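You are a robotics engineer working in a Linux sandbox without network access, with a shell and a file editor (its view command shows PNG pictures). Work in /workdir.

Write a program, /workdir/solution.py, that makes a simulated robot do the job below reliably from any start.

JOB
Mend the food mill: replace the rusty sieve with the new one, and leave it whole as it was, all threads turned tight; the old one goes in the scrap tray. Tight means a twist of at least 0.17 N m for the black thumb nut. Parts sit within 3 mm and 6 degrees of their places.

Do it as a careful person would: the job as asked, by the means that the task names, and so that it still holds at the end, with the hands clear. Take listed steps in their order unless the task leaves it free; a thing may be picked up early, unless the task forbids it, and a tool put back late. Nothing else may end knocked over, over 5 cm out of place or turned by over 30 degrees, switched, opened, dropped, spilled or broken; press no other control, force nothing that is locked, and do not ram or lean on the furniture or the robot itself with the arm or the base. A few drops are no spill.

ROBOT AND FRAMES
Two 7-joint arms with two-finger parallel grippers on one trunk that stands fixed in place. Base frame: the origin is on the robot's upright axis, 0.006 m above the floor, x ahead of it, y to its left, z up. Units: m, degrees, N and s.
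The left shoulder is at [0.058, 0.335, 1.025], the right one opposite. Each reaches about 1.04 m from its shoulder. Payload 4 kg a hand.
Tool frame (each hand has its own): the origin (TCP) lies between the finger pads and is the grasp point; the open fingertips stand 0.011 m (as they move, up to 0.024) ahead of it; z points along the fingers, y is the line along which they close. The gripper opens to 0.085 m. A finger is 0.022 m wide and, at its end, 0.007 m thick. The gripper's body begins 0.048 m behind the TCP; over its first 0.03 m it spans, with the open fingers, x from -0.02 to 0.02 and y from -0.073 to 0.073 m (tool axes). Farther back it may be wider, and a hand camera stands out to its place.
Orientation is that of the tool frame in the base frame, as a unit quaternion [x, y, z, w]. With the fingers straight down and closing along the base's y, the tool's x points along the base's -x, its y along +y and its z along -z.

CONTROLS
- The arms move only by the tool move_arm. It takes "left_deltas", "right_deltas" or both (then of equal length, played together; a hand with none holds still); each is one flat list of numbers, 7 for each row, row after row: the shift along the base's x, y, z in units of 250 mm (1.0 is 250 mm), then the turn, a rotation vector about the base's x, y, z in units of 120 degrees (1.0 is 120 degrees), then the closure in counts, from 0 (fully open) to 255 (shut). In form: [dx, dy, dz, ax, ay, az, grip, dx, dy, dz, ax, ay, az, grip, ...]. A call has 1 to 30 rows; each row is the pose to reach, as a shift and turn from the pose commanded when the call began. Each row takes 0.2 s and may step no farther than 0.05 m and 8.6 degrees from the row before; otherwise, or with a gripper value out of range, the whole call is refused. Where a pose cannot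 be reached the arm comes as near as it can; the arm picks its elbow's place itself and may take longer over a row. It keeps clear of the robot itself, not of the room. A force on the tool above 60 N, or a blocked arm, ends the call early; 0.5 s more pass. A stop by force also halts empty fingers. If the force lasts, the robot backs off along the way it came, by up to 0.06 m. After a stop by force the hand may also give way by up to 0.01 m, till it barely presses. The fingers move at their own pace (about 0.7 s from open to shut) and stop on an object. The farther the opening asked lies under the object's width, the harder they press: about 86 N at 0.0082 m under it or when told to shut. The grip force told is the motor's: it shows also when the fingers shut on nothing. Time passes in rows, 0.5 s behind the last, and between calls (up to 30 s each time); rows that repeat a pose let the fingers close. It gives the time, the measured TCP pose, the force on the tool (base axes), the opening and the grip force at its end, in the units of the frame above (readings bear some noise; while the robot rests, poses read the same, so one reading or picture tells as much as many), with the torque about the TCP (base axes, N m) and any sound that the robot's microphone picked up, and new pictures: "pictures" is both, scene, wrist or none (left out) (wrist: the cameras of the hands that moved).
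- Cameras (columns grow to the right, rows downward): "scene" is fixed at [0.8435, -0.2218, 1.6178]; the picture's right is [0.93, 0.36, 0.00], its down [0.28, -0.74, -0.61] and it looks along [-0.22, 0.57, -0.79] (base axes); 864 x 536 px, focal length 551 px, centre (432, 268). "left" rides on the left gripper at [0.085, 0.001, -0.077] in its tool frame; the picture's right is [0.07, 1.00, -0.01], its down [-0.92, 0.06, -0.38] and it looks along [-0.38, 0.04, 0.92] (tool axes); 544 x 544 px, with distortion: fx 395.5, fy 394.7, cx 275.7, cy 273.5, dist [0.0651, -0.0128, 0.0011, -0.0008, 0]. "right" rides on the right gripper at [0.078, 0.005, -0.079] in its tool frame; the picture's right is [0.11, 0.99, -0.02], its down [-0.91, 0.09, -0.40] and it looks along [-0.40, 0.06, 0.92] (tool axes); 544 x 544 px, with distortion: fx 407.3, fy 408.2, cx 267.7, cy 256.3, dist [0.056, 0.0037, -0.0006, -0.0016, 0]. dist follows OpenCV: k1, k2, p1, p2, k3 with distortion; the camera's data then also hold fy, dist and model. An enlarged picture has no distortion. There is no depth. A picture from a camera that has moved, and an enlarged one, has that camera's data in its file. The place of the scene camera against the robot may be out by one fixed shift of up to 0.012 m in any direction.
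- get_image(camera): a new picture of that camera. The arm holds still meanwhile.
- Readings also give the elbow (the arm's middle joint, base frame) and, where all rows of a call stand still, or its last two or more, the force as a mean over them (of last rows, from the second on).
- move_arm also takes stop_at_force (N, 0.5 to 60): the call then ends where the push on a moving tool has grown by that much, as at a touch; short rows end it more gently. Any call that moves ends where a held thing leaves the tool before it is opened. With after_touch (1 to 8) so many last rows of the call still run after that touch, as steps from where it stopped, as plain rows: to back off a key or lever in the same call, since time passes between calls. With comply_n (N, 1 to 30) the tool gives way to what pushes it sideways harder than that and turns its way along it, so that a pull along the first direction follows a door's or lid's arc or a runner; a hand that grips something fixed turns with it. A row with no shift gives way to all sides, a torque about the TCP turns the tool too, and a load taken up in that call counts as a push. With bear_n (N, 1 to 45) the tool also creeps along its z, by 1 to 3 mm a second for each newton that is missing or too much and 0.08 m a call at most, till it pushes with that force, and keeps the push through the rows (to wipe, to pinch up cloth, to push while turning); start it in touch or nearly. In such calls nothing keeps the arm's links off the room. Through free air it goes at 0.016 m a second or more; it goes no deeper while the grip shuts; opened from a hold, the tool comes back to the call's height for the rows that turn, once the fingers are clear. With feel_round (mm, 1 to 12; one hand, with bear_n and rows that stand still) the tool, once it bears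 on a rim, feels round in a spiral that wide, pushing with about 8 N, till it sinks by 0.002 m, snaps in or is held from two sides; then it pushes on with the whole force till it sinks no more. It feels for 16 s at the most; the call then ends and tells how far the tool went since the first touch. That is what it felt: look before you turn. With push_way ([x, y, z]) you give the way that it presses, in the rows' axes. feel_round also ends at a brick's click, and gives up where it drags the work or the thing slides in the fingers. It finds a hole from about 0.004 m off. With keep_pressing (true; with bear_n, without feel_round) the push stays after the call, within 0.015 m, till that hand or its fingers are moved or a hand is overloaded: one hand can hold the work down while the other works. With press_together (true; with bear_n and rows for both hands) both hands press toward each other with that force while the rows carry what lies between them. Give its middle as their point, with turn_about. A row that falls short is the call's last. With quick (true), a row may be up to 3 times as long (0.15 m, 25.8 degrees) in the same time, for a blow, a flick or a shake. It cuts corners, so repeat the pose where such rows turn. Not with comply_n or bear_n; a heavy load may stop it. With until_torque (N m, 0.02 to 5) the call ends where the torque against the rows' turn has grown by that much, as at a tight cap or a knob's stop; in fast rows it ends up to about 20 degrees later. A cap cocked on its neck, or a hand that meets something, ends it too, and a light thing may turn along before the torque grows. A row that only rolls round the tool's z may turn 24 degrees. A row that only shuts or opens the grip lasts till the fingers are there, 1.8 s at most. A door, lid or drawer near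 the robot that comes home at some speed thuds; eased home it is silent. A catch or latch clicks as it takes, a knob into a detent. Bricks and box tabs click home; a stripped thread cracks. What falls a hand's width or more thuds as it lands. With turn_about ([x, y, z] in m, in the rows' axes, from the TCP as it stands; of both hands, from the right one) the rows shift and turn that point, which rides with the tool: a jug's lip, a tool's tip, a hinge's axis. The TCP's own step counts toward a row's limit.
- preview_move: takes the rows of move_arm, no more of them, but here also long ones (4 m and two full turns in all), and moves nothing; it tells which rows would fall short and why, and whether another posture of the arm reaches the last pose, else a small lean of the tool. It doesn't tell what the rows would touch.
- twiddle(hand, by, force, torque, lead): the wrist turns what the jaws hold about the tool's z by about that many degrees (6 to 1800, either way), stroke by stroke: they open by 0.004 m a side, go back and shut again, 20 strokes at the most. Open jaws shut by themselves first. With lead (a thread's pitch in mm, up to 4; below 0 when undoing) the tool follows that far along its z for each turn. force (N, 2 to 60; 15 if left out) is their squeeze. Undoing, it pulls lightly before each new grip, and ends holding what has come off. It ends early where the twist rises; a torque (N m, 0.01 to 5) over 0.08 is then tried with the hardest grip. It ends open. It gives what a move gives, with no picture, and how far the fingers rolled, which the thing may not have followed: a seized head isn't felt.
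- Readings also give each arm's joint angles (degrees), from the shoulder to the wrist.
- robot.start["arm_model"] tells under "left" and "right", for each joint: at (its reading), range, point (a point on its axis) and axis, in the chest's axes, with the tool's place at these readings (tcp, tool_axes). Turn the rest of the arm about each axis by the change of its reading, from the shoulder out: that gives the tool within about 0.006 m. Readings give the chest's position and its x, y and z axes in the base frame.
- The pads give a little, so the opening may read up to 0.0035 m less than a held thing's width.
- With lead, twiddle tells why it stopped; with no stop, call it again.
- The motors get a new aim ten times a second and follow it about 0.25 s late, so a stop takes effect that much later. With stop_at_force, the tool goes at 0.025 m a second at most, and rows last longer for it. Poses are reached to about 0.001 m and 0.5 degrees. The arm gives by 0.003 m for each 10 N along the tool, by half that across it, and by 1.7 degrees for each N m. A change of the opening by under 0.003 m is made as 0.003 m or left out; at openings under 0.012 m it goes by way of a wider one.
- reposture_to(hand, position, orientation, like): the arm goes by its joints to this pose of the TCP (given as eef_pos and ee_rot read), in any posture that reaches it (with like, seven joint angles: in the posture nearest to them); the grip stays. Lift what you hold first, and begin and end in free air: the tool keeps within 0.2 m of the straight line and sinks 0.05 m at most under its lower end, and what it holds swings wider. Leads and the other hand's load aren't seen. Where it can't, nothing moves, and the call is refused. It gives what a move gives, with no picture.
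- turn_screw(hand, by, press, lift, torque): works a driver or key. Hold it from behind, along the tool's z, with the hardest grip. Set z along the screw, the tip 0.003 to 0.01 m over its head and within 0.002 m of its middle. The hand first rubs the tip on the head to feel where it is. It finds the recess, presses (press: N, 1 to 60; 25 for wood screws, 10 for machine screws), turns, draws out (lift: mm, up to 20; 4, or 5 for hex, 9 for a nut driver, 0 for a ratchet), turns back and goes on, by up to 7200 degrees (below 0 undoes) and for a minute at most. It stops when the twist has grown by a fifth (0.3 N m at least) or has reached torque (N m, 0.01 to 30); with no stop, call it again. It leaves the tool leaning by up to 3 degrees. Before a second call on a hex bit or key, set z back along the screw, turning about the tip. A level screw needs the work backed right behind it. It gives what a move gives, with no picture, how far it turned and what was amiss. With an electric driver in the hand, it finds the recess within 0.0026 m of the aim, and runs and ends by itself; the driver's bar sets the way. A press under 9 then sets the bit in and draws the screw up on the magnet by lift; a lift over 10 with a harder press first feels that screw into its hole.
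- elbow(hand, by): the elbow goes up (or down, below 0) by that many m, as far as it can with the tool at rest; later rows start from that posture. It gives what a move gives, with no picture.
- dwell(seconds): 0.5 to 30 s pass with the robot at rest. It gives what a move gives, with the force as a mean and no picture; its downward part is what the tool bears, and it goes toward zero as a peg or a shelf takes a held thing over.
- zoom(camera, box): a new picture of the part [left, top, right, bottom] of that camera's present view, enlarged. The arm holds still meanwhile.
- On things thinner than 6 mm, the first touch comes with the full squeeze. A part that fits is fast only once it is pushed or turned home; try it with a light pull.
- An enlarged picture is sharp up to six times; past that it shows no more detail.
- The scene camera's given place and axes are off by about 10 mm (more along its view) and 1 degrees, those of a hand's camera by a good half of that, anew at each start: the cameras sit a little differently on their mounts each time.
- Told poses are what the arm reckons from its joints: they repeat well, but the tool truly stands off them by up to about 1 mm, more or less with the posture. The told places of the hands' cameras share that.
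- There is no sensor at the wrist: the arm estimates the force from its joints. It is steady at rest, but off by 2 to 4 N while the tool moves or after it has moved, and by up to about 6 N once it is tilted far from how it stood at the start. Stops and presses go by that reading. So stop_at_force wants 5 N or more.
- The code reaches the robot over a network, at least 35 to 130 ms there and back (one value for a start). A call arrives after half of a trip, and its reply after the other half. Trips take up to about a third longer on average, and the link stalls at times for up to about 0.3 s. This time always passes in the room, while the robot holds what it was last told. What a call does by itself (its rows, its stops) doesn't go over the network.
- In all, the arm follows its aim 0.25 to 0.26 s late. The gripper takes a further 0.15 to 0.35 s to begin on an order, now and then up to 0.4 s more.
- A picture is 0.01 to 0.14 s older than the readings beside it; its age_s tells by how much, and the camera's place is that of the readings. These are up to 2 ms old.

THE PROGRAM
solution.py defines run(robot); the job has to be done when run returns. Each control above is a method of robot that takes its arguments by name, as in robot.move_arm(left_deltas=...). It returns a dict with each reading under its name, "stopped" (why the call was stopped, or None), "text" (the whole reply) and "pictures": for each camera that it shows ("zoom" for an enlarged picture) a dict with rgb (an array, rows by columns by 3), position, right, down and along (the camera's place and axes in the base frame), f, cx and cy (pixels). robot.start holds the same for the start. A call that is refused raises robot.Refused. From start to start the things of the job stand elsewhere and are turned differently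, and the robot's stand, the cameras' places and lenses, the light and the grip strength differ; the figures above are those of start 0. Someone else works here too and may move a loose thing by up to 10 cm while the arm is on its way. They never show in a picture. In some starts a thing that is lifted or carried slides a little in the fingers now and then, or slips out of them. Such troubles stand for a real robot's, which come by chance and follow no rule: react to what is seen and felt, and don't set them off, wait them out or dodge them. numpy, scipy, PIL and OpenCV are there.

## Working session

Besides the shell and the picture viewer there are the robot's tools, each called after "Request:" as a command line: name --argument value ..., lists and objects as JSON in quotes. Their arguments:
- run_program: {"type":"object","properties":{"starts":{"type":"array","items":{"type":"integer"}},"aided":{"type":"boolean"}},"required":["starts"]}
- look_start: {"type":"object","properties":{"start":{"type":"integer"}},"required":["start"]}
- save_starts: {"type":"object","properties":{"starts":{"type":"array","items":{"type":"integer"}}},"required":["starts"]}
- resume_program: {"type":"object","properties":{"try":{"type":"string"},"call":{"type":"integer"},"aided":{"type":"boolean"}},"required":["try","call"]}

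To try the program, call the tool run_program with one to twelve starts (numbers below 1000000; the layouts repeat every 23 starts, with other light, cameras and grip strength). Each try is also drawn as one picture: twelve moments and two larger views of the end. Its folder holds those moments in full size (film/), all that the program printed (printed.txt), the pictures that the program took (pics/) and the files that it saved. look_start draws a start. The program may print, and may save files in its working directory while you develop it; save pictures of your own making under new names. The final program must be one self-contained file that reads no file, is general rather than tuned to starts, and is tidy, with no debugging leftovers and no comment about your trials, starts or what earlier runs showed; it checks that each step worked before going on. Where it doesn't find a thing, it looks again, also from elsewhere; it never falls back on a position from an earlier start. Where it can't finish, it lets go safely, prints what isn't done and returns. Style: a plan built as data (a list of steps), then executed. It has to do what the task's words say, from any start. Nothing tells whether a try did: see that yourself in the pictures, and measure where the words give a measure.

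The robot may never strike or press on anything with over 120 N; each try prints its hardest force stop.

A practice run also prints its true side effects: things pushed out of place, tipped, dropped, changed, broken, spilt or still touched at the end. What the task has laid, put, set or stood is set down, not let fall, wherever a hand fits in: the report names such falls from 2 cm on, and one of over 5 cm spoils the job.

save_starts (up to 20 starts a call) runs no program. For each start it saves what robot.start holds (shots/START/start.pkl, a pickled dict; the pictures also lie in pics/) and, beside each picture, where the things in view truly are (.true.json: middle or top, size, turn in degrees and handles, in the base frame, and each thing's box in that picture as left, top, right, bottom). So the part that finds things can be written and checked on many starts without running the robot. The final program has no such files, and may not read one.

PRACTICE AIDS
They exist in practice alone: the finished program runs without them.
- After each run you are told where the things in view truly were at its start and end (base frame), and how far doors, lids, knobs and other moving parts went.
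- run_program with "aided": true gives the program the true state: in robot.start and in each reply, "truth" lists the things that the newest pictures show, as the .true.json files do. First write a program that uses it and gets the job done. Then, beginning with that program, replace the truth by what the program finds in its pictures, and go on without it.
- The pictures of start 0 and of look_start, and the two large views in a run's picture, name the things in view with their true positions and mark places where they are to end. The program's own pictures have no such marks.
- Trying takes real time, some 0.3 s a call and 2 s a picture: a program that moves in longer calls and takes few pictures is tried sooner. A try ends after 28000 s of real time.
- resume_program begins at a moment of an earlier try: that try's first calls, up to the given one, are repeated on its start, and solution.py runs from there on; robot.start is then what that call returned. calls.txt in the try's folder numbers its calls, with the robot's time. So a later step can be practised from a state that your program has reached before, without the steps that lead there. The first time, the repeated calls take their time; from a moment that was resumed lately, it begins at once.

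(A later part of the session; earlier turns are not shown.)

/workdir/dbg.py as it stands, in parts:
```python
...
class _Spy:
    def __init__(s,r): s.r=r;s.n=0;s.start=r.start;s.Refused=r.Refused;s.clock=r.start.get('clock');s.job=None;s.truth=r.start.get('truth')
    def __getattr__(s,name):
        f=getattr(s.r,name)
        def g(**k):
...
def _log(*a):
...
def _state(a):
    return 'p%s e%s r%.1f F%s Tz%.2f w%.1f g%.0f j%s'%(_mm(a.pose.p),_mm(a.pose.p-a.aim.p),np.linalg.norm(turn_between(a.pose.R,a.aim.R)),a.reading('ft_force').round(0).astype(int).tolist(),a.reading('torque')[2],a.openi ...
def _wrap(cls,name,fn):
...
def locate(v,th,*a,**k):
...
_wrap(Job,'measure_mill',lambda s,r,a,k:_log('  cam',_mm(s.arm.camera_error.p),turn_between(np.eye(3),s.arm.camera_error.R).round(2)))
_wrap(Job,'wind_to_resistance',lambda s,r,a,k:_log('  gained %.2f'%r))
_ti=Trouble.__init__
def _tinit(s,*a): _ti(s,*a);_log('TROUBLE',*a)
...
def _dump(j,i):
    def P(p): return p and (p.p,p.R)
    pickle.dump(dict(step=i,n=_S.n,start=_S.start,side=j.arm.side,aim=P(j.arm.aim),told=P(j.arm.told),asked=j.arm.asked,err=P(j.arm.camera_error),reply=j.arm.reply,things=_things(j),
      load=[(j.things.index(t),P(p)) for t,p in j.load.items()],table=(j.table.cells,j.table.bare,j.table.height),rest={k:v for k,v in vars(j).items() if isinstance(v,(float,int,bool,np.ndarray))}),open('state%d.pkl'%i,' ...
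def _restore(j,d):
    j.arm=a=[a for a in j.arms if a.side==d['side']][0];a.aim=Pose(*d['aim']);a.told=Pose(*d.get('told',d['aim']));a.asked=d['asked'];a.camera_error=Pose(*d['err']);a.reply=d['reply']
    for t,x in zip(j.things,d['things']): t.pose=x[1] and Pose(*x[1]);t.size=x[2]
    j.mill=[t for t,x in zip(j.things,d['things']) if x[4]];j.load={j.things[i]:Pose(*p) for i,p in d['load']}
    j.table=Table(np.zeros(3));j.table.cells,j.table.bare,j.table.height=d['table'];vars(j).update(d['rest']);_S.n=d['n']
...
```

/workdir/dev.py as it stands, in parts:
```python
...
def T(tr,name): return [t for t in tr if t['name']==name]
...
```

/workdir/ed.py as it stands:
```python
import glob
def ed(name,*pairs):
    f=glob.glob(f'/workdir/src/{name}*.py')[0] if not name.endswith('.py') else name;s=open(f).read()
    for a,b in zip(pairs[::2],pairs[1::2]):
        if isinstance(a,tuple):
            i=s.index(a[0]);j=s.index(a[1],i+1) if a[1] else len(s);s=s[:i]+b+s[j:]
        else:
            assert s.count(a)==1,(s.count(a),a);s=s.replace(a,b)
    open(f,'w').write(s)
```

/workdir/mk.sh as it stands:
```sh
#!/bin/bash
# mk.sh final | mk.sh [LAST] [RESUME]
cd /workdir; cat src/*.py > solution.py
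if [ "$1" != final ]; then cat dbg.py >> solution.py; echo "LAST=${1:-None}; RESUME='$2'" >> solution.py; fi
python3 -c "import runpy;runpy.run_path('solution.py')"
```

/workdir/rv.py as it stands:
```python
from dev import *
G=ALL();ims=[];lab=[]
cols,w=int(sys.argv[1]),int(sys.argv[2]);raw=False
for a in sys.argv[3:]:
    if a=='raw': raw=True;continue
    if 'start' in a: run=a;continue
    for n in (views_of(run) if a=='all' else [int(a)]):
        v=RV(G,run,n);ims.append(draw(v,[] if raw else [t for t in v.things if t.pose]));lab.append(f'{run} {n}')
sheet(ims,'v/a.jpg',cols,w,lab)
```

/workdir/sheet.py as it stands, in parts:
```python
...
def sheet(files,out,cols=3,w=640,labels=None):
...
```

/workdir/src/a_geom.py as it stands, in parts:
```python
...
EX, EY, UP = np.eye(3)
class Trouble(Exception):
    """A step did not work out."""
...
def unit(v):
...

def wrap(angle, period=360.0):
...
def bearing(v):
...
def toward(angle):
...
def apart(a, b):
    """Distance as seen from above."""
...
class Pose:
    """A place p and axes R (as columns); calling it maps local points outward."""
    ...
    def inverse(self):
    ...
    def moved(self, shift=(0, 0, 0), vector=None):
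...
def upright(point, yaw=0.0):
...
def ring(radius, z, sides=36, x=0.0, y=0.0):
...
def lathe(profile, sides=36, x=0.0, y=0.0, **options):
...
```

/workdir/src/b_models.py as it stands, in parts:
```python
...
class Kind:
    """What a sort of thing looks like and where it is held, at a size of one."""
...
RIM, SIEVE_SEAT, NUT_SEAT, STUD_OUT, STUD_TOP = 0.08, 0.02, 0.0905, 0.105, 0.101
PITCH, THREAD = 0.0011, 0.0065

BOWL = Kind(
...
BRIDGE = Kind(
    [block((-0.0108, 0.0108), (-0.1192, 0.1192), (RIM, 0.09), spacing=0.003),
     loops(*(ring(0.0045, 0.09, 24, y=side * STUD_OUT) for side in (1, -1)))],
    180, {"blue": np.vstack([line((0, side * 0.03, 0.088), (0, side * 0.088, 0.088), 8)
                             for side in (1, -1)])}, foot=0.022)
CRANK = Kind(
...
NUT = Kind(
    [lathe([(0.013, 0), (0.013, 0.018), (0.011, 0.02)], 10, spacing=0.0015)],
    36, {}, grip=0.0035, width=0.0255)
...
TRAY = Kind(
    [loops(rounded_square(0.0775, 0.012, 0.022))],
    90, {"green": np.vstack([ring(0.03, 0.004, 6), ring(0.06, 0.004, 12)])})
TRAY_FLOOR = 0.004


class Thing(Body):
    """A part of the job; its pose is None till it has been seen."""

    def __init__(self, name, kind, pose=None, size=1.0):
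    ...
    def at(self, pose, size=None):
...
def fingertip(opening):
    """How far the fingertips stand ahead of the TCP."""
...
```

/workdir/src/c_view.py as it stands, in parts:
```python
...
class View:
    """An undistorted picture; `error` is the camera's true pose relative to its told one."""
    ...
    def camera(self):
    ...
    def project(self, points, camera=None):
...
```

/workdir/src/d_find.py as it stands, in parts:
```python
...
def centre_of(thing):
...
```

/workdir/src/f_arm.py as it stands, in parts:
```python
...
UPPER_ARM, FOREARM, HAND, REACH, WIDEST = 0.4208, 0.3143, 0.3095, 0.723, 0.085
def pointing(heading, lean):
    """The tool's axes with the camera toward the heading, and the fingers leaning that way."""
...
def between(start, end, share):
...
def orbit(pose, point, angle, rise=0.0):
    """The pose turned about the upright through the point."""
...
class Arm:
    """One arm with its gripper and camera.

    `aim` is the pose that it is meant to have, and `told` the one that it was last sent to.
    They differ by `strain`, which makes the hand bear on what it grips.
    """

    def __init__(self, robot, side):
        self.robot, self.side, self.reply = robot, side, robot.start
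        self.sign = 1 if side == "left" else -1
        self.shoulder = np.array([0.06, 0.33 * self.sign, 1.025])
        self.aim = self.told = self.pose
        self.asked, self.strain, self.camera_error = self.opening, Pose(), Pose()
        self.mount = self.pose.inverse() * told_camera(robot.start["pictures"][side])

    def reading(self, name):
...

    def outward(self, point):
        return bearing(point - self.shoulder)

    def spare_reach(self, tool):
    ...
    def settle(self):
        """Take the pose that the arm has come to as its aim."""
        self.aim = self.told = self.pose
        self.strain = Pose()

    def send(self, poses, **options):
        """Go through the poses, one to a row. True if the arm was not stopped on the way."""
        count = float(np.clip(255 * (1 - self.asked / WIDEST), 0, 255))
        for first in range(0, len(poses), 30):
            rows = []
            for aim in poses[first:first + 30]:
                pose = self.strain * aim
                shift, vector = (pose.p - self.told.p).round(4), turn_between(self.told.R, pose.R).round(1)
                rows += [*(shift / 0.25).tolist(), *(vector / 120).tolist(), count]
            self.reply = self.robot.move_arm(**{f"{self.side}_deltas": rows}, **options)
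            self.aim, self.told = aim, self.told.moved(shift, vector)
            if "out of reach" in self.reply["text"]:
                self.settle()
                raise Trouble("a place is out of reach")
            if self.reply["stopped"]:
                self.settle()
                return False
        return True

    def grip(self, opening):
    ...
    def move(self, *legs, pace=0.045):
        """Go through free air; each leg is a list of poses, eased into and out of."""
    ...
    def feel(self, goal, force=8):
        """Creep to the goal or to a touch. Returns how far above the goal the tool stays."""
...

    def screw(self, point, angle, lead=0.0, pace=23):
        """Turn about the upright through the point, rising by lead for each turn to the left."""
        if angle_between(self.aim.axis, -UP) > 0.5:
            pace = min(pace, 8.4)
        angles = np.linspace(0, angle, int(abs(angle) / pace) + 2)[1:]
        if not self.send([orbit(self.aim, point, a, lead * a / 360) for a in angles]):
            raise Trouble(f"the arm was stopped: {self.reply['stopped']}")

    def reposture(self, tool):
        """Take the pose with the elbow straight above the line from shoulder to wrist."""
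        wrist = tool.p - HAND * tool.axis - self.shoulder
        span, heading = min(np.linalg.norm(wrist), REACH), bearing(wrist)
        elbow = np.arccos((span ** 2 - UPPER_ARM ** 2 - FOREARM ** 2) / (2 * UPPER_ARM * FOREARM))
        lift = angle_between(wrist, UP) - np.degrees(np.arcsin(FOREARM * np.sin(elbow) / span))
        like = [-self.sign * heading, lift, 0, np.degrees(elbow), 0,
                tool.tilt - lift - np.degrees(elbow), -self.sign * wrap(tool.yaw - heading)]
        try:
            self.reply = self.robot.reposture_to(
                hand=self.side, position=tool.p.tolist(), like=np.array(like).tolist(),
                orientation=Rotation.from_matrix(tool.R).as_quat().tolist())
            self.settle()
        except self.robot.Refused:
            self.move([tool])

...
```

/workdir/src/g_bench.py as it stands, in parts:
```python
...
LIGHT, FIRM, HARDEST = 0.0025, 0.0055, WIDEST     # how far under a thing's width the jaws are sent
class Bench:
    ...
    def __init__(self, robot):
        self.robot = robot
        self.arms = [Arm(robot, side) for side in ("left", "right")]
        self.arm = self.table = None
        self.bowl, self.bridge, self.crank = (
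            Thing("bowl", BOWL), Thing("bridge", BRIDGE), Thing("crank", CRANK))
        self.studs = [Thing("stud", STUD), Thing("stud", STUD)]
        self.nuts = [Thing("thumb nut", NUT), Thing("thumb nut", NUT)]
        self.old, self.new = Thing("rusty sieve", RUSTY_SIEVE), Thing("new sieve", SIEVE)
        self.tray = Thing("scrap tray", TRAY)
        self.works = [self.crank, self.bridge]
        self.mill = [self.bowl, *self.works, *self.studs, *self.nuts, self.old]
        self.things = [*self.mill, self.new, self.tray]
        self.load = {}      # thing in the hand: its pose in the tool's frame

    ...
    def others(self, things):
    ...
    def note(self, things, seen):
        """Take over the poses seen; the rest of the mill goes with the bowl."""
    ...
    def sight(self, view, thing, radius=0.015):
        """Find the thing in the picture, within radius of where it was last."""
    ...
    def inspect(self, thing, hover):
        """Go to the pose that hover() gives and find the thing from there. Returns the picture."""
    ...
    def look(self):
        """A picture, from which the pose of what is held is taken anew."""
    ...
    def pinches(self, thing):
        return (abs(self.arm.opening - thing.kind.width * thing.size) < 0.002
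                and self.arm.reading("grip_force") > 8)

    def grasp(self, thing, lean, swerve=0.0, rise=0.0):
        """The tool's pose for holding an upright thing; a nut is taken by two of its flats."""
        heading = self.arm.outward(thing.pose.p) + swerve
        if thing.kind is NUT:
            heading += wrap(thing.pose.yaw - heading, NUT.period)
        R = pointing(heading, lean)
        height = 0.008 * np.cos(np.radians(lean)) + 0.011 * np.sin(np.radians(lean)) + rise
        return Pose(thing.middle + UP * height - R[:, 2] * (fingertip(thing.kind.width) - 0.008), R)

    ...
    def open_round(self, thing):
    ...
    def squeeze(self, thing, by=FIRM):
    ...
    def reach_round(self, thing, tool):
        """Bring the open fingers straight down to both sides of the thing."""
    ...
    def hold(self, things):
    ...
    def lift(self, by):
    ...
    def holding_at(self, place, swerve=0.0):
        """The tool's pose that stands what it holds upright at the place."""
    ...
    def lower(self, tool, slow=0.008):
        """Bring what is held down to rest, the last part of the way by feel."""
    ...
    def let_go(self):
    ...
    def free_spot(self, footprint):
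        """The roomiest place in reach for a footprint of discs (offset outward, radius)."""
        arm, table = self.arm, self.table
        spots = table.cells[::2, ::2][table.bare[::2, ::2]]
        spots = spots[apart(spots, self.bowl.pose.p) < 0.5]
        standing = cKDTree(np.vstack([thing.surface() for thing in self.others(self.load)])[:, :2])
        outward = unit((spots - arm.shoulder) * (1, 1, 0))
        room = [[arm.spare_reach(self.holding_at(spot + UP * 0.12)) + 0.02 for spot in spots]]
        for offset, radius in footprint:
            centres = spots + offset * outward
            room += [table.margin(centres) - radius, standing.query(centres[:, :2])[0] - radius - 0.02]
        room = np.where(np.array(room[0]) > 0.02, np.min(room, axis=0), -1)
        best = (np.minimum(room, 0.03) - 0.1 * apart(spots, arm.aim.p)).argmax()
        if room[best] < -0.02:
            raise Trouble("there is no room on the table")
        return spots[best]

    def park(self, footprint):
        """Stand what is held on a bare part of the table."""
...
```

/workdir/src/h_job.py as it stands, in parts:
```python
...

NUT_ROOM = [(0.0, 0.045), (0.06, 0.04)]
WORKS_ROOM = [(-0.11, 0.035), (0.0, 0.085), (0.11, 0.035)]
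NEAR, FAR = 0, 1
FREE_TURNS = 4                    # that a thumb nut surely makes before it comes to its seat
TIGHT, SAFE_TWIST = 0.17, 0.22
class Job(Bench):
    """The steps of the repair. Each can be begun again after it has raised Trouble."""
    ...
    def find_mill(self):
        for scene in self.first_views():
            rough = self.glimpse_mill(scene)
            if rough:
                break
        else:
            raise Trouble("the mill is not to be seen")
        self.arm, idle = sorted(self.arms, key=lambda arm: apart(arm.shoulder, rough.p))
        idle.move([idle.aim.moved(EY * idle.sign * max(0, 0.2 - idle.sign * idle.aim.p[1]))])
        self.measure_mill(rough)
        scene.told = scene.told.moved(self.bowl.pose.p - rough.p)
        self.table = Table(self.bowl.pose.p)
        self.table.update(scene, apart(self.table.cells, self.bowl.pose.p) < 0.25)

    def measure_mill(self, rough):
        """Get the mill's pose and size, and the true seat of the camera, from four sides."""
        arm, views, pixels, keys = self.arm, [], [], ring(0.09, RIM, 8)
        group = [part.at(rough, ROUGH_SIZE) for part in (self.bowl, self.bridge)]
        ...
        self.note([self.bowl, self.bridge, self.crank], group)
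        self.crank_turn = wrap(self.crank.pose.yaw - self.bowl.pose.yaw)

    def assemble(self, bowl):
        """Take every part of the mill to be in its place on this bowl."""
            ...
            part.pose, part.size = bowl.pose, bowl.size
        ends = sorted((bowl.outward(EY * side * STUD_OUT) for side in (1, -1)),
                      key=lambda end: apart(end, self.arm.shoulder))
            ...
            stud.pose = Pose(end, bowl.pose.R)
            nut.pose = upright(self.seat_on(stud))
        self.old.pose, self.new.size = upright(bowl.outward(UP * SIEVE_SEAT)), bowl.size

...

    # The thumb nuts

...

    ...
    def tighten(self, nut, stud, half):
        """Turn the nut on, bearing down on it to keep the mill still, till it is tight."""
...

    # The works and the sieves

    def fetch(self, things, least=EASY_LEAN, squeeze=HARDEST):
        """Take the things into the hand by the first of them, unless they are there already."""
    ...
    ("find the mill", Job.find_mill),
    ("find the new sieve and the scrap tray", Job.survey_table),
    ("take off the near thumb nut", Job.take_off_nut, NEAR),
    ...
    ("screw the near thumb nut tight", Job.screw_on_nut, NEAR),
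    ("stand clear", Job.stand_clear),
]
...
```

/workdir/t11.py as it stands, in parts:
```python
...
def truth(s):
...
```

```bash
cd /workdir && cat > t13.py <<'E'
from t11 import *
ims=[];lab=[]
for s in range(23):
    tr=truth(s);b=T(tr,'blue mill bridge')[0];c=np.array(b['centre']);z=T(tr,'food mill bowl')[0]['foot_top_z'][0]
    v=View(P(f'shots/{s}/start.pkl')['pictures']['scene']);N=300;k=0.0024
    u,w=np.meshgrid(np.arange(N),np.arange(N));pts=np.dstack([c[0]-(w-N/2)*k,c[1]-(u-N/2)*k,np.full((N,N),z)])
    im=cv2.remap(v.rgb,v.project(pts).astype(np.float32),None,cv2.INTER_LINEAR);im=(255*(im/255.)**0.6).astype(np.uint8)
    px=lambda p:(int(N/2-(p[1]-c[1])/k),int(N/2-(p[0]-c[0])/k))
    cv2.circle(im,px(c),int(0.105/k),(0,255,0),1)
    t=wrap(bearing(c)-b['yaw'])
    for a in np.linspace(0,t,20): cv2.circle(im,px(c-0.205*toward(b['yaw']+a)),1,(0,0,255),-1)
    ims.append(im);lab.append(f'{s} turn {t:.0f}')
sheet(ims,'v/a.jpg',6,300,lab)
E
python3 t13.py
```

```text
(no output)
```

View /workdir/v/a.jpg

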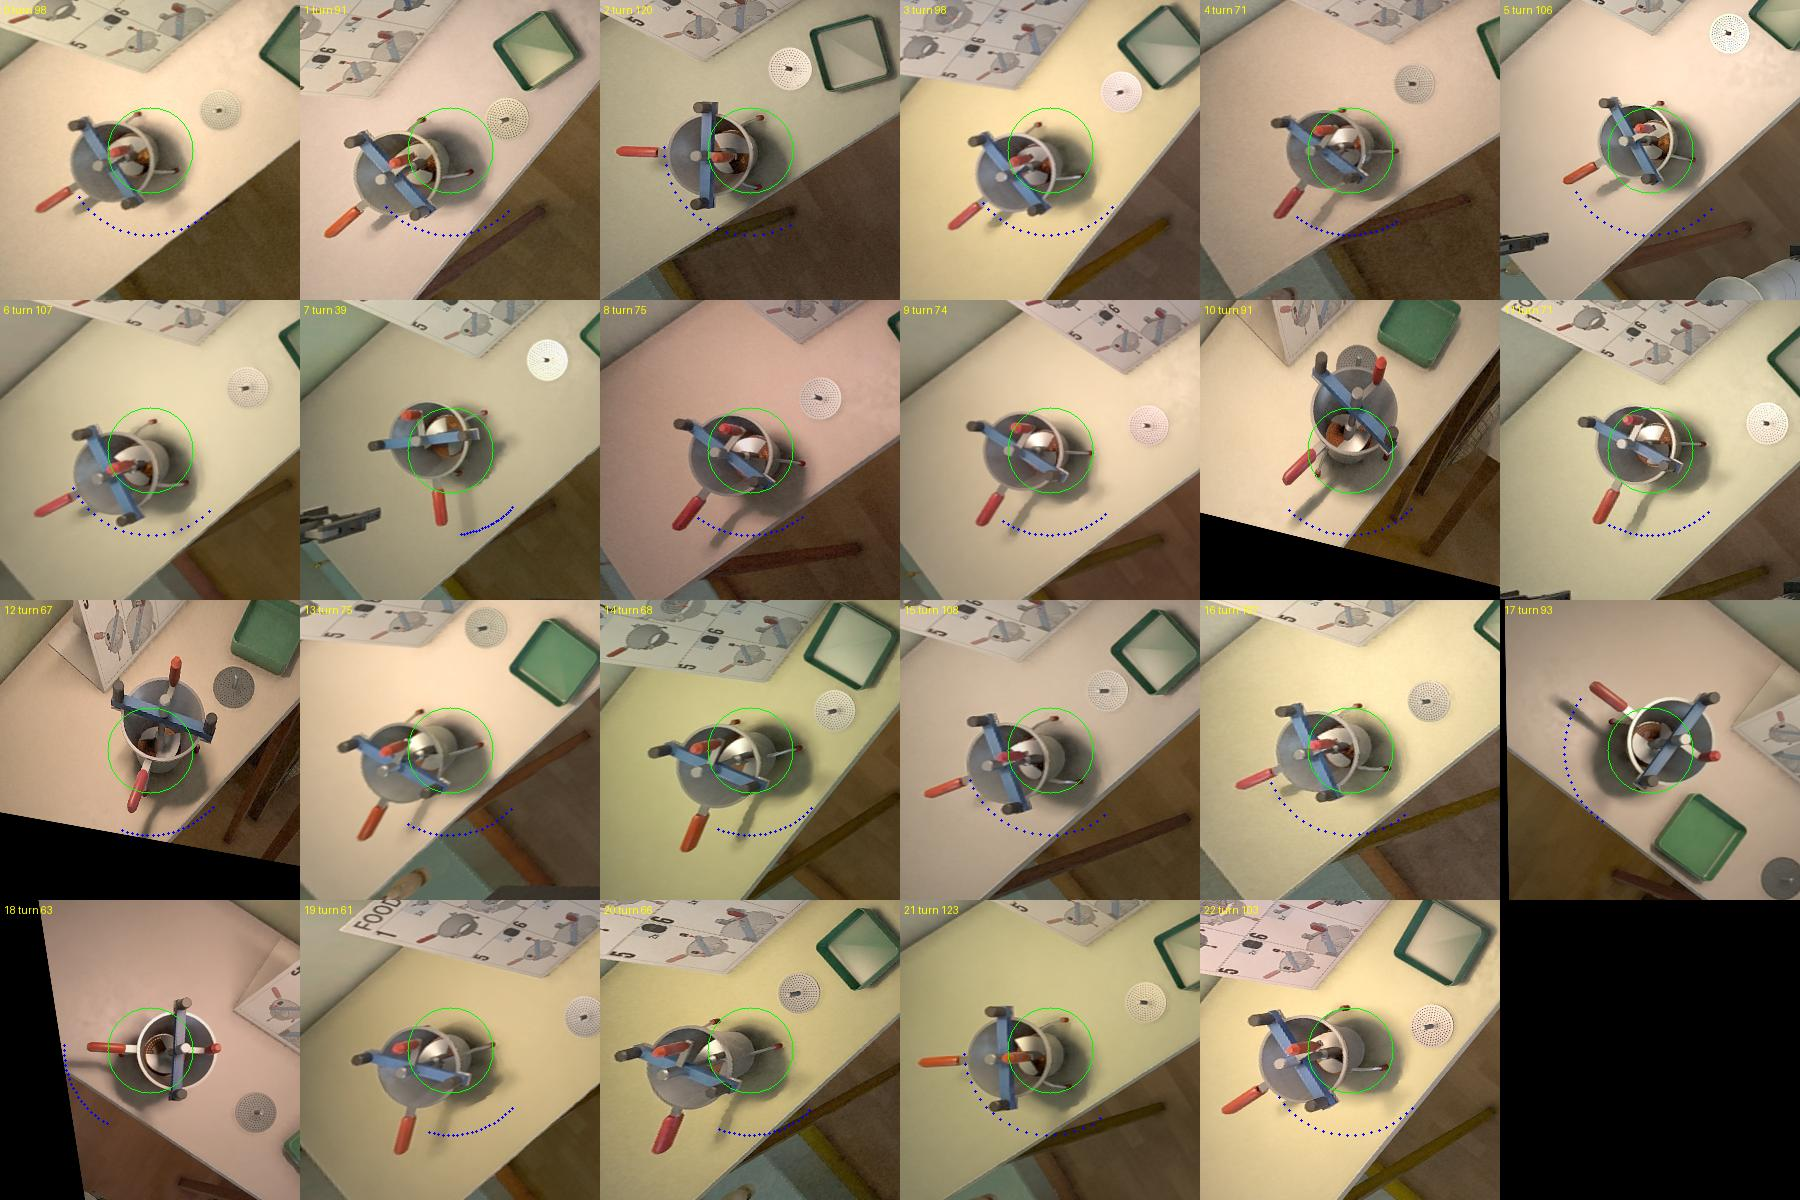

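```bash
cd /workdir && cat > t14.py <<'E'
from t11 import *
for s in range(23):
    tr=truth(s);b=T(tr,'blue mill bridge')[0];c=np.array(b['centre']);k=b['size'][1]/0.2384;n=np.array(T(tr,'new sieve')[0]['centre']);sc=T(tr,'scrap')
    sg=np.sign(c[1]);idle=np.array([.06,-.33*sg,1.025]);own=idle*(1,-1,1);y=bearing(c)
    t=np.array(sc[0]['top']) if sc else None
    tray=apart(upright(t,sc[0]['yaw'])(ring(1,0,200)/np.abs(ring(1,0,200)).max(1,keepdims=True)*0.0775),c).min() if sc else -1
    lug=min(apart(c+toward(y+a)*0.119*k,n) for a in(90,-90));lug0=min(apart(c+toward(b['yaw']+a)*0.119*k,n) for a in(90,-90))
    R=pointing(y,70);tcp=c-toward(y)*0.18*k
    nuts=[c+toward(y+a)*0.105*k+UP*0.065 for a in(90,-90)]
    print(s,'size %.3f sieve %.3f at %.0f (edge-feet %.3f) lug %.3f (was %.3f) tray %.3f'%(k,apart(c,n),wrap(bearing(n-c)-y),apart(c,n)-0.052*k-0.108*k,lug,lug0,tray),'spare idle %.3f'%(REACH-np.linalg.norm(tcp-HAND*R[:,2]-idle)),'nuts',[round(REACH-np.linalg.norm(p+HAND*UP-own),3).item() for p in nuts],'out-y %.0f'%wrap(bearing(c-own)-y),sorted({(x['name'],round(float(apart(x['centre'],c)),2)) for x in tr if 'centre' in x and not any(w in x['name'] for w in('mill','sieve','nut'))}))
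E
python3 t14.py
```

```text
0 size 0.927 sieve 0.208 at -103 (edge-feet 0.059) lug 0.103 (was 0.227) tray 0.356 spare idle 0.091 nuts [0.131, 0.067] out-y -20 [('tablecloth clip', 0.68)]
1 size 0.956 sieve 0.195 at -105 (edge-feet 0.042) lug 0.090 (was 0.201) tray 0.266 spare idle 0.116 nuts [0.162, 0.095] out-y -20 [('tablecloth clip', 0.59)]
2 size 0.973 sieve 0.230 at -60 (edge-feet 0.075) lug 0.143 (was 0.142) tray 0.253 spare idle 0.199 nuts [0.132, 0.047] out-y -25 [('magazine', 0.86), ('magazine', 0.87), ('magazine', 0.88), ('tablecloth clip', 0.58)]
3 size 0.931 sieve 0.244 at -96 (edge-feet 0.095) lug 0.135 (was 0.264) tray 0.313 spare idle 0.093 nuts [0.162, 0.102] out-y -19 [('tablecloth clip', 0.64)]
4 size 0.961 sieve 0.207 at -77 (edge-feet 0.053) lug 0.099 (was 0.226) tray 0.386 spare idle 0.135 nuts [0.101, 0.027] out-y -22 [('magazine', 0.96), ('magazine', 0.97), ('magazine', 0.98), ('tablecloth clip', 0.68)]
5 size 0.931 sieve 0.312 at -78 (edge-feet 0.163) lug 0.204 (was 0.278) tray 0.367 spare idle 0.071 nuts [0.13, 0.071] out-y -18 [('tablecloth clip', 0.67)]
6 size 0.969 sieve 0.286 at -97 (edge-feet 0.131) lug 0.172 (was 0.290) tray 0.421 spare idle 0.074 nuts [0.119, 0.056] out-y -19 [('magazine', 1.01), ('magazine', 1.02), ('magazine', 1.03), ('tablecloth clip', 0.73)]
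7 size 0.940 sieve 0.289 at -98 (edge-feet 0.139) lug 0.179 (was 0.202) tray 0.384 spare idle 0.061 nuts [0.132, 0.075] out-y -18 [('tablecloth clip', 0.75)]
8 size 0.994 sieve 0.201 at -82 (edge-feet 0.042) lug 0.085 (was 0.221) tray 0.434 spare idle 0.123 nuts [0.119, 0.046] out-y -21 [('magazine', 0.98), ('magazine', 0.99), ('magazine', 1.0), ('tablecloth clip', 0.69)]
9 size 0.935 sieve 0.239 at -117 (edge-feet 0.089) lug 0.149 (was 0.182) tray 0.443 spare idle 0.060 nuts [0.079, 0.018] out-y -19 []
10 size 0.977 sieve 0.188 at -54 (edge-feet 0.031) lug 0.116 (was 0.149) tray 0.242 spare idle 0.133 nuts [0.197, 0.129] out-y -20 [('tablecloth clip', 0.56)]
11 size 0.969 sieve 0.256 at -121 (edge-feet 0.101) lug 0.168 (was 0.183) tray 0.328 spare idle 0.053 nuts [0.086, 0.024] out-y -18 [('tablecloth clip', 0.68)]
12 size 0.952 sieve 0.248 at -94 (edge-feet 0.095) lug 0.135 (was 0.220) tray 0.295 spare idle 0.119 nuts [0.193, 0.13] out-y -19 [('tablecloth clip', 0.62)]
13 size 0.948 sieve 0.299 at -66 (edge-feet 0.147) lug 0.201 (was 0.303) tray 0.253 spare idle 0.136 nuts [0.195, 0.129] out-y -21 [('tablecloth clip', 0.66)]
14 size 0.965 sieve 0.207 at -106 (edge-feet 0.052) lug 0.102 (was 0.163) tray 0.258 spare idle 0.106 nuts [0.171, 0.107] out-y -19 [('tablecloth clip', 0.61)]
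15 size 0.944 sieve 0.208 at -81 (edge-feet 0.057) lug 0.099 (was 0.185) tray 0.286 spare idle 0.178 nuts [0.203, 0.126] out-y -24 [('tablecloth clip', 0.6)]
16 size 0.977 sieve 0.210 at -100 (edge-feet 0.053) lug 0.097 (was 0.226) tray 0.407 spare idle 0.084 nuts [0.091, 0.025] out-y -20 [('tablecloth clip', 0.7)]
17 size 0.994 sieve 0.457 at -99 (edge-feet 0.298) lug 0.341 (was 0.459) tray 0.149 spare idle 0.154 nuts [0.039, 0.118] out-y 23 [('scrap tray', 0.25)]
18 size 0.927 sieve 0.263 at -90 (edge-feet 0.114) lug 0.152 (was 0.234) tray 0.346 spare idle 0.195 nuts [0.069, 0.15] out-y 26 [('leaflet', 0.42), ('scrap tray', 0.44)]
19 size 0.952 sieve 0.325 at -121 (edge-feet 0.173) lug 0.235 (was 0.234) tray 0.427 spare idle 0.041 nuts [0.104, 0.048] out-y -17 [('tablecloth clip', 0.78)]
20 size 0.956 sieve 0.199 at -89 (edge-feet 0.046) lug 0.085 (was 0.187) tray 0.313 spare idle 0.109 nuts [0.162, 0.097] out-y -20 [('tablecloth clip', 0.65)]
21 size 0.935 sieve 0.261 at -98 (edge-feet 0.112) lug 0.152 (was 0.237) tray 0.349 spare idle 0.175 nuts [0.175, 0.098] out-y -24 [('tablecloth clip', 0.67)]
22 size 0.994 sieve 0.206 at -121 (edge-feet 0.047) lug 0.121 (was 0.204) tray 0.257 spare idle 0.109 nuts [0.172, 0.107] out-y -19 [('tablecloth clip', 0.61)]
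```

```bash
cd /workdir && awk '$1>=62 && $1<=82' runs/022_start5/log.txt | cut -c1-150; python3 rv.py 3 600 022_start5 3 5 7 64 66 raw 66 2>&1 | tail -3; ls runs/022_start5/v0[0-7]*
```

```text
62 172     grip 1 p(506.7 555.3 838.5) e(-0.3 0.5 -0.8) r0.3 F[0, 0, 1] Tz-0.03 w24.1 g20 j[-60, 55, -62, 91, 52, 66, 85]
63 176     screw 11 p(507.7 553.8 840.5) e(0.5 -0.2 0.5) r0.3 F[-2, 0, 0] Tz-0.17 w24.1 g20 j[10, 55, 68, 94, -54, 70, -82]
64 176   view
64 176   seen bowl (589.4 605.5 721.2) yaw -58.7 tilt 0.0 size 0.932 share 0.85
64 176   seen bridge (589.5 605.7 721.1) yaw -58.9 tilt 0.0 size 0.932 share 0.77 err(0.5 -0.3 0.3) true yaw -59.0 tilt 0
64 176   held thumb nut (2.2 -0.2 24.1) [-0.004  0.001 -1.   ]
65 178     move 2 p(506.5 554.1 847.9) e(-0.7 0.1 -0.1) r0.3 F[0, 0, -1] Tz-0.24 w24.1 g20 j[10, 54, 68, 94, -53, 70, -82]
66 178   view
66 178   seen thumb nut (505.8 554.5 820.6) yaw -25.5 tilt 0.2 size 0.932 share 0.66 err(-0.2 -0.6 -0.1) true yaw 137.0 tilt 0
66 178   held thumb nut (0.8 -0.0 24.0) [-0.005 -0.    -1.   ]
66 178   seen bowl (590.2 605.3 721.2) yaw -57.8 tilt 0.0 size 0.932 share 0.82
66 178   seen bridge (590.4 605.3 721.1) yaw -57.9 tilt 0.0 size 0.932 share 0.65 err(0.4 0.3 0.3) true yaw -58.0 tilt 0
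67 180     move 2 p(507.4 553.9 839.7) e(0.2 -0.1 -0.3) r0.4 F[-2, 0, 1] Tz0.11 w24.1 g20 j[10, 55, 68, 94, -54, 70, -82]
68 182     grip 1 p(507.4 553.8 839.7) e(0.2 -0.2 -0.3) r0.4 F[-2, 0, 1] Tz0.11 w34.5 g0 j[10, 55, 68, 94, -54, 70, -82]
69 183     move 4 p(506.7 554.2 869.5) e(-0.5 0.2 -0.5) r0.5 F[0, 0, -1] Tz-0.16 w34.5 g0 j[10, 52, 69, 92, -51, 72, -84]
69 183 TROUBLE the thumb nut has not come off
70 184     grip 1 p(506.8 554.2 869.4) e(-0.4 0.2 -0.6) r0.4 F[1, 0, -1] Tz-0.16 w45.2 g0 j[10, 52, 69, 92, -51, 72, -84]
71 186     move 4 p(507.4 553.8 899.6) e(0.2 -0.2 -0.4) r0.5 F[0, 1, -1] Tz-0.08 w45.2 g0 j[11, 50, 71, 90, -48, 76, -86]
71 186 STEP 2 take off the near thumb nut real 241
72 187     grip 1 p(507.0 554.0 899.4) e(-0.2 0.0 -0.6) r0.5 F[0, 0, -1] Tz-0.04 w34.5 g0 j[11, 50, 71, 90, -48, 76, -86]
74 194     move 31 p(506.7 555.0 869.5) e(0.0 0.8 0.2) r0.3 F[1, 0, 0] Tz-0.21 w34.5 g0 j[-22, 36, 7, 91, -5, 53, 129]
75 194   view
75 194   seen bowl (590.4 605.4 721.2) yaw -58.2 tilt 0.0 size 0.932 share 0.78
75 194   seen bridge (590.6 605.4 721.1) yaw -58.0 tilt 0.0 size 0.932 share 0.77 err(0.6 0.4 0.3) true yaw -58.0 tilt 0
75 194   nut height 5.77 (507.1 553.8 811.4) off stud (-0.1 0.0 5.8) [([0.507, 0.554, 0.82], 137.0), ([0.674, 0.657, 0.815], -111.0)]
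76 196     move 2 p(506.5 554.0 861.8) e(-0.6 0.2 -0.5) r0.5 F[2, 2, 0] Tz-0.17 w34.5 g0 j[-22, 36, 7, 92, -5, 52, 128]
77 199     feel 9 p(506.6 553.7 837.5) e(-0.5 -0.1 -0.8) r0.5 F[1, -2, 1] Tz-0.05 w34.5 g0 j[-23, 38, 6, 93, -5, 49, 128]
78 200     grip 1 p(506.6 553.7 837.5) e(-0.5 -0.1 -0.8) r0.4 F[1, -2, 1] Tz0.00 w24.1 g34 j[-23, 38, 7, 93, -5, 49, 128]
79 202     screw 4 p(507.1 553.9 837.5) e(0.0 0.1 -0.9) r0.3 F[-2, 1, 1] Tz-0.19 w24.1 g33 j[-17, 39, 16, 93, -13, 50, 104]
80 202   view
80 202   NOT SIGHTED thumb nut
81 204     screw 4 p(506.6 553.9 837.4) e(-0.5 0.1 -0.9) r0.3 F[0, 2, 0] Tz-0.15 w24.1 g33 j[-22, 39, 7, 93, -5, 49, 128]
81 204 TROUBLE the mill turns along with the thumb nut
82 205     grip 1 p(506.7 553.9 837.4) e(-0.4 0.1 -0.9) r0.3 F[0, 2, 0] Tz-0.15 w34.8 g0 j[-22, 39, 7, 93, -5, 49, 128]
    d=P(glob.glob(f'/workdir/runs/{run}/v{n:03d}.pkl')[0]);Pose=g['Pose'];R=d['told'][1]
        ~~~~~~~~~~~~~~~~~~~~~~~~~~~~~~~~~~~~~~~~~~~~~~^^^
IndexError: list index out of range
runs/022_start5/v004.pkl
runs/022_start5/v006.pkl
runs/022_start5/v008.pkl
runs/022_start5/v010.pkl
runs/022_start5/v012.pkl
runs/022_start5/v014.pkl
runs/022_start5/v016.pkl
runs/022_start5/v018.pkl
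runs/022_start5/v021.pkl
runs/022_start5/v026.pkl
runs/022_start5/v064.pkl
runs/022_start5/v066.pkl
runs/022_start5/v075.pkl
```

```bash
cd /workdir && cp -r src src_old && python3 - <<'E'
from ed import ed
ed('b_','for side in (1, -1)])}, foot=0.022)','for side in (1, -1)])}, foot=0.022, grip=0.077, width=0.0216)',
'TRAY_FLOOR = 0.004\n','''TRAY_FLOOR = 0.004
HELPING_HAND = Kind(
    [*(lathe([(radius, z), (radius, z + 0.03)], 12, drawn=False)
       for z, radius in zip(np.arange(-0.01, -0.3, -0.03), [0.03, 0.05] + [0.07] * 8)),
     lathe([(0.045, -0.11), (0.045, -0.06)], 12, x=0.085, drawn=False)], 360, {})
''',
'PITCH, THREAD = 0.0011, 0.0065','PITCH, THREAD = 0.0011, 0.0065\nHANDLE, HANDLE_WIDTH = np.array([-0.18, 0, 0.086]), 0.024')
ed('f_','''    def outward(self, point):''','''    def pinches(self, width):
        return abs(self.opening - width) < 0.002 and self.reading("grip_force") > 8

    def outward(self, point):''',
('    def screw','    def reposture'),'''    def screw(self, point, angle, lead=0.0, pace=23, **options):
        """Turn about the upright through the point, rising by lead for each turn to the left."""
        angles = np.linspace(0, angle, int(abs(angle) / pace) + 2)[1:]
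        return self.send([orbit(self.aim, point, a, lead * a / 360) for a in angles], **options)

''')
ed('g_','self.arm = self.table = None','self.arm = self.helper = self.table = None',
'''Thing("scrap tray", TRAY)
''','''Thing("scrap tray", TRAY)
        self.helping_hand = Thing("helping hand", HELPING_HAND)
''','self.new, self.tray]\n','self.new, self.tray, self.helping_hand]\n',
('        return (abs(self.arm.opening','\n    def grasp'),'        return self.arm.pinches(thing.kind.width * thing.size)\n',
'(offset outward, radius)','(offset to the left, radius)',
'outward = unit((spots - arm.shoulder) * (1, 1, 0))','left = unit(np.cross(UP, spots - arm.shoulder))','offset * outward','offset * left')
ed('h_','NUT_ROOM = [(0.0, 0.045), (0.06, 0.04)]','NUT_ROOM = [(0.0, 0.07)]',
'NEAR, FAR = 0, 1\n','SWEEP = 126                       # degrees to either side in a stroke on a thumb nut\n',
('        self.arm, idle =','        self.measure_mill'),'''        self.arm, self.helper = sorted(self.arms, key=lambda arm: apart(arm.shoulder, rough.p))
        aim, sign = self.helper.aim, self.helper.sign
        self.rest = aim.moved(EY * sign * max(0, 0.2 - sign * aim.p[1]))
        self.helper.move([self.rest])
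''',
'''        self.crank_turn = wrap(self.crank.pose.yaw - self.bowl.pose.yaw)
''','''        self.crank_turn = wrap(self.crank.pose.yaw - self.bowl.pose.yaw)
        self.first_yaw, self.drawn = self.bowl.pose.yaw, np.zeros(3)
''',
('        ends = sorted(','            nut.pose = upright'),'''        for stud, nut, side in zip(self.studs, self.nuts, (1, -1)):
            stud.pose = Pose(bowl.outward(EY * side * STUD_OUT), bowl.pose.R)
''',
('    # The thumb nuts','    # The works and'),'''    # Holding the mill still

    def handle_grasp(self, bowl):
        return Pose(bowl.outward(HANDLE), pointing(bowl.pose.yaw, 70))

    def turn_handle_to_robot(self):
        """Bring the handle into the reach of the helping hand, and both nuts into the other's."""
        yaw = bearing(self.bowl.pose.p)
        bowl = self.bowl.at(upright(self.bowl.pose.p, yaw))
        over_nuts = [Pose(bowl.outward((0, side * STUD_OUT, 0.15)), pointing(0, 0)) for side in (1, -1)]
        spare = min(self.helper.spare_reach(self.handle_grasp(bowl)), *map(self.arm.spare_reach, over_nuts))
        self.slide_mill(yaw, toward(yaw) * np.clip(spare - 0.01, -0.1, 0))

    def turn_mill_back(self):
        self.slide_mill(self.first_yaw, -self.drawn)

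    def slide_mill(self, yaw, shift):
        """Take the mill by its bridge, turn it on its feet to this yaw and shift it."""
        arm, bowl, bridge = self.arm, self.bowl, self.bridge
        halfway = bowl.pose.yaw + wrap(yaw - bowl.pose.yaw) / 2
        side = 90 if wrap(arm.outward(bowl.pose.p) - halfway) > -20 else -90

        def tool(rise=0.0):
            heading = bowl.pose.yaw + side
            above = UP * (fingertip(BRIDGE.width) + rise)
            return Pose(bridge.middle - toward(heading) * 0.055 * bridge.size + above, pointing(heading, 0))

        self.open_round(bridge)
        self.inspect(bowl, lambda: tool(0.08))
        self.reach_round(bridge, tool())
        self.squeeze(bridge, HARDEST)
        start, goal = bowl.pose, upright(bowl.pose.p + shift, yaw)
        hand = start.inverse() * arm.aim
        arm.move([between(start, goal, share) * hand for share in np.linspace(0, 1, 30)], pace=0.005)
        self.note([bowl], [bowl.at(goal)])
        self.drawn = self.drawn + shift
        self.open_round(bridge)
        self.inspect(bowl, lambda: tool(0.08))
        if abs(wrap(bowl.pose.yaw - yaw)) > 4:
            raise Trouble("the mill has not turned with the hand")

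    def hold_handle(self):
        helper, width = self.helper, HANDLE_WIDTH * self.bowl.size
        helper.grip(width + 0.025)
        if not self.helping_hand.pose:
            helper.reposture(self.handle_grasp(self.bowl).moved(self.way_off_handle()))
            self.helping_hand.pose = helper.aim
        helper.move([self.handle_grasp(self.bowl).moved(UP * 0.06)])
        self.inspect(self.bowl, lambda: Pose(self.bowl.pose(UP * 0.2), pointing(self.arm.aim.yaw, 0)))
        tool = self.helping_hand.pose = self.handle_grasp(self.bowl)
        helper.move([tool.moved(UP * 0.06)], [tool.moved(UP * 0.03)])
        if helper.feel(tool) > 0.004:
            raise Trouble("something is in the way at the mill's handle")
        helper.grip(width - FIRM)
        if not helper.pinches(width):
            raise Trouble("the fingers have missed the mill's handle")

    def way_off_handle(self):
        return UP * 0.12 - toward(self.helper.outward(self.bowl.pose.p)) * 0.15

    def release_handle(self):
        helper = self.helper
        if self.helping_hand.pose:
            helper.grip(HANDLE_WIDTH + 0.025)
            helper.move([helper.aim.moved(UP * 0.04)], [helper.aim.moved(self.way_off_handle())])
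            helper.reposture(self.rest)
            self.helping_hand.pose = None

    # The thumb nuts

    def seat_on(self, stud):
        return stud.outward(UP * NUT_SEAT)

    def inspect_nut(self, nut, stud, swerve):
        """Find a nut on its stud. Returns how high it stands over its seat."""
        self.open_round(nut)
        view = self.inspect(nut, lambda: self.grasp(nut, 0, swerve, 0.03))
        seen = locate(view, [nut], 0.008, 18)
        if not seen:
            raise Trouble("the thumb nut does not stand on its stud")
        seat, ray = self.seat_on(stud), centre_of(seen[0]) - view.camera.p
        along = (seat - seen[0].pose.p)[:2] @ ray[:2] / (ray[:2] @ ray[:2])
        nut.pose = seen[0].pose.moved(along * ray)
        return nut.pose.p[2] - seat[2]

    def swerve_at(self, nut):
        return wrap(self.arm.aim.yaw - self.arm.outward(nut.pose.p))

    def wind(self, nut, angle, **options):
        """Turn the gripped nut, following its thread. False if the hand was stopped."""
        before = self.swerve_at(nut)
        free = self.arm.screw(nut.pose.p, angle, PITCH * nut.size, **options)
        angle = angle if free else self.swerve_at(nut) - before
        nut.pose = nut.pose.moved(UP * PITCH * nut.size * angle / 360, UP * angle)
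        return free

    def regrip(self, nut, swerve, squeeze):
        self.open_round(nut)
        self.arm.screw(nut.pose.p, NUT.period * round((swerve - self.swerve_at(nut)) / NUT.period))
        self.squeeze(nut, squeeze)

    def take_off_nut(self, end):
        nut, stud = self.nuts[end], self.studs[end]
        if nut in self.mill:
            self.unscrew(nut, stud)
        if self.load:
            self.park(NUT_ROOM)

    def unscrew(self, nut, stud):
        height = self.inspect_nut(nut, stud, 18 - SWEEP)
        free = nut.pose.p[2] + (THREAD + 0.0006) * nut.size - np.clip(height - 0.0015, 0, 0.005)
        self.reach_round(nut, self.grasp(nut, 0, 18 - SWEEP))
        self.squeeze(nut, HARDEST)
        self.wind(nut, 40, pace=8)
        self.wind(nut, SWEEP - self.swerve_at(nut))
        while nut.pose.p[2] < free:
            self.regrip(nut, -SWEEP, FIRM)
            self.wind(nut, SWEEP - self.swerve_at(nut))
        self.sight(self.arm.view(), stud)
        mill, before = self.mill, stud.pose.p
        self.hold([nut])
        self.lift(0.009)
        if not self.sight(self.look(), stud) or apart(stud.pose.p, before) > 0.0025:
            self.lift(-0.009)
            self.mill = mill
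            self.let_go()
            raise Trouble("the thumb nut has not come off")

    def screw_on_nut(self, end):
        nut, stud = self.nuts[end], self.studs[end]
        if nut in self.mill:
            self.inspect_nut(nut, stud, SWEEP - 18)
            self.reach_round(nut, self.grasp(nut, 0, SWEEP - 18))
        else:
            self.set_nut_on(nut, stud)
            for _ in range(FREE_TURNS * 180 // SWEEP):
                self.wind(nut, -SWEEP - self.swerve_at(nut))
                self.regrip(nut, SWEEP, FIRM)
        self.tighten(nut, stud)
        self.lift(0.03)
        if self.inspect_nut(nut, stud, 0) > 0.0015:
            raise Trouble("the thumb nut sticks above its seat")

    def set_nut_on(self, nut, stud):
        self.fetch([nut], 0, FIRM)
        aside = -0.012 * toward(self.arm.outward(stud.pose.p) + SWEEP)
        view = self.inspect(stud, lambda: self.holding_at(self.seat_on(stud) + aside + UP * 0.028, SWEEP))
        seen = locate(view, [stud], 0.001, behind=self.others([stud]))
        seat = self.seat_on(seen[0] if seen else stud)
        if not self.lower(self.holding_at(seat + UP * (THREAD * nut.size - 0.0005), SWEEP), 0.01):
            raise Trouble("the thumb nut does not go over its stud")
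        self.load = {}
        self.mill.append(nut)

    def twist_let_go(self, nut):
        """Open the fingers, and give the twist that they had kept up on the nut."""
        held = self.arm.reading("torque")[2]
        self.open_round(nut)
        return held - self.arm.reading("torque")[2]

''',
('    ("find the new sieve','    ("stand clear"'),'''    ("turn the mill's handle to the robot", Job.turn_handle_to_robot),
    ("find the new sieve and the scrap tray", Job.survey_table),
    ("hold the mill by its handle", Job.hold_handle),
    ("take off the first thumb nut", Job.take_off_nut, 0),
    ("take off the second thumb nut", Job.take_off_nut, 1),
    ("let go of the handle", Job.release_handle),
    ("lift out the crank, bridge and paddle", Job.lift_out_works),
    ("put the rusty sieve in the scrap tray", Job.scrap_old_sieve),
    ("lay the new sieve in the bowl", Job.fit_new_sieve),
    ("put back the crank, bridge and paddle", Job.put_back_works),
    ("hold the mill by its handle again", Job.hold_handle),
    ("screw the second thumb nut tight", Job.screw_on_nut, 1),
    ("screw the first thumb nut tight", Job.screw_on_nut, 0),
    ("let go of the handle again", Job.release_handle),
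    ("turn the mill back as it stood", Job.turn_mill_back),
''')
ed('dbg.py',"_wrap(Job,'wind_to_resistance',lambda s,r,a,k:_log('  gained %.2f'%r))\n","",
"return 'p%s e%s","return a.side[0]+' p%s e%s",
"err=P(j.arm.camera_error),","err=P(j.arm.camera_error),helper=(P(j.helper.aim),P(j.helper.told),j.helper.asked,j.helper.reply,P(j.rest)),",
"    for t,x in zip(j.things,d['things']): t.pose","    j.helper=h=[b for b in j.arms if b is not a][0];x=d['helper'];h.aim=Pose(*x[0]);h.told=Pose(*x[1]);h.asked=x[2];h.reply=x[3];j.rest=Pose(*x[4])\n    for t,x in zip(j.things,d['things']): t.pose")
ed('f_',('    `aim` is the pose','    """\n\n    def __init__'),'    `aim` is the pose that it is meant to have; `told` is the same as the rounded rows gave it.\n',
'self.asked, self.strain, self.camera_error = self.opening, Pose(), Pose()','self.asked, self.camera_error = self.opening, Pose()','        self.strain = Pose()\n','',
'''            for aim in poses[first:first + 30]:
                pose = self.strain * aim
''','''            for pose in poses[first:first + 30]:
''','self.aim, self.told = aim,','self.aim, self.told = pose,')
E
./mk.sh 4
```

```text
(no output)
```

Request:
run_program --starts '[5,17]' --aided true

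```text
start 5: the program ran to its end; ended at 108 s after 39 calls; force stops 0; side effects: fm bowl is still touched; picture: runs/025_start5/film.png
truly, at the start (base frame, m): food mill bowl middle [0.564, 0.65, 0.768], turned -60.0 degrees; new sieve middle [0.854, 0.436, 0.732], turned -70.0 degrees; mill paddle middle [0.591, 0.603, 0.781], turned -60.0 degrees; blue mill bridge middle [0.591, 0.603, 0.8], turned -60.0 degrees; black thumb nut middle [0.506, 0.555, 0.815], turned 169.0 degrees; black thumb nut middle [0.676, 0.652, 0.815], turned -113.0 degrees; mill crank middle [0.605, 0.579, 0.826], turned -60.0 degrees; rusty sieve middle [0.591, 0.603, 0.751], turned -60.0 degrees; scrap top [0.905, 0.285, 0.725], turned -40.0 degrees; tablecloth clip middle [0.703, -0.053, 0.743], turned 42.0 degrees
truly, at the end (base frame, m): food mill bowl middle [0.552, 0.567, 0.768], turned 45.0 degrees; new sieve middle [0.854, 0.436, 0.732], turned -70.0 degrees; mill paddle middle [0.59, 0.605, 0.781], turned 45.0 degrees; blue mill bridge middle [0.59, 0.604, 0.8], turned 45.0 degrees; black thumb nut middle [0.659, 0.535, 0.815], turned -86.0 degrees; black thumb nut middle [0.521, 0.674, 0.815], turned -8.0 degrees; mill crank middle [0.61, 0.624, 0.826], turned 45.0 degrees; rusty sieve middle [0.59, 0.605, 0.751], turned 45.0 degrees; scrap top [0.905, 0.285, 0.725], turned -40.0 degrees

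start 17: the program ran to its end; ended at 185 s after 85 calls; force stops 0; side effects: none; picture: runs/025_start17/film.png
truly, at the start (base frame, m): food mill bowl middle [0.702, -0.395, 0.766], turned -126.0 degrees; new sieve middle [0.359, -0.778, 0.729], turned -70.0 degrees; mill paddle middle [0.669, -0.442, 0.781], turned -126.0 degrees; blue mill bridge middle [0.669, -0.442, 0.801], turned -126.0 degrees; black thumb nut middle [0.584, -0.38, 0.817], turned -126.0 degrees; black thumb nut middle [0.753, -0.503, 0.817], turned -31.0 degrees; mill crank middle [0.651, -0.466, 0.829], turned -126.0 degrees; rusty sieve middle [0.669, -0.442, 0.749], turned -126.0 degrees; scrap top [0.459, -0.569, 0.721], turned -125.0 degrees; scrap tray middle [0.459, -0.569, 0.728], turned -125.0 degrees
truly, at the end (base frame, m): food mill bowl middle [0.622, -0.409, 0.766], turned -34.0 degrees; new sieve middle [0.359, -0.778, 0.729], turned -70.0 degrees; mill paddle middle [0.669, -0.442, 0.781], turned -35.0 degrees; blue mill bridge middle [0.669, -0.442, 0.801], turned -34.0 degrees; black thumb nut middle [0.61, -0.528, 0.817], turned -34.0 degrees; black thumb nut middle [0.728, -0.356, 0.817], turned 61.0 degrees; mill crank middle [0.694, -0.459, 0.829], turned -35.0 degrees; rusty sieve middle [0.669, -0.442, 0.749], turned -35.0 degrees; scrap top [0.459, -0.569, 0.721], turned -125.0 degrees
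Trouble: the new sieve is not to be seen
Trouble: the new sieve is not to be seen
Trouble: the new sieve is not to be seen
Trouble: the arm was stopped: stopped in row 13 (left hand): the arm was blocked (upper arm on something outside); the commanded pose is now the measured one
Trouble: the arm was stopped: stopped in row 3 (left hand): the arm was blocked (upper arm on something outside); the commanded pose is now the measured one
Trouble: the arm was stopped: stopped in row 3 (left hand): the arm was blocked (upper arm on something outside); the commanded pose is now the measured one
Trouble: the arm was stopped: stopped in row 3 (left hand): the arm was blocked (upper arm on something outside); the commanded pose is now the measured one
Trouble: the arm was stopped: stopped in row 3 (left hand): the arm was blocked (upper arm on something outside); the commanded pose is now the measured one
Not done: hold the mill by its handle
```

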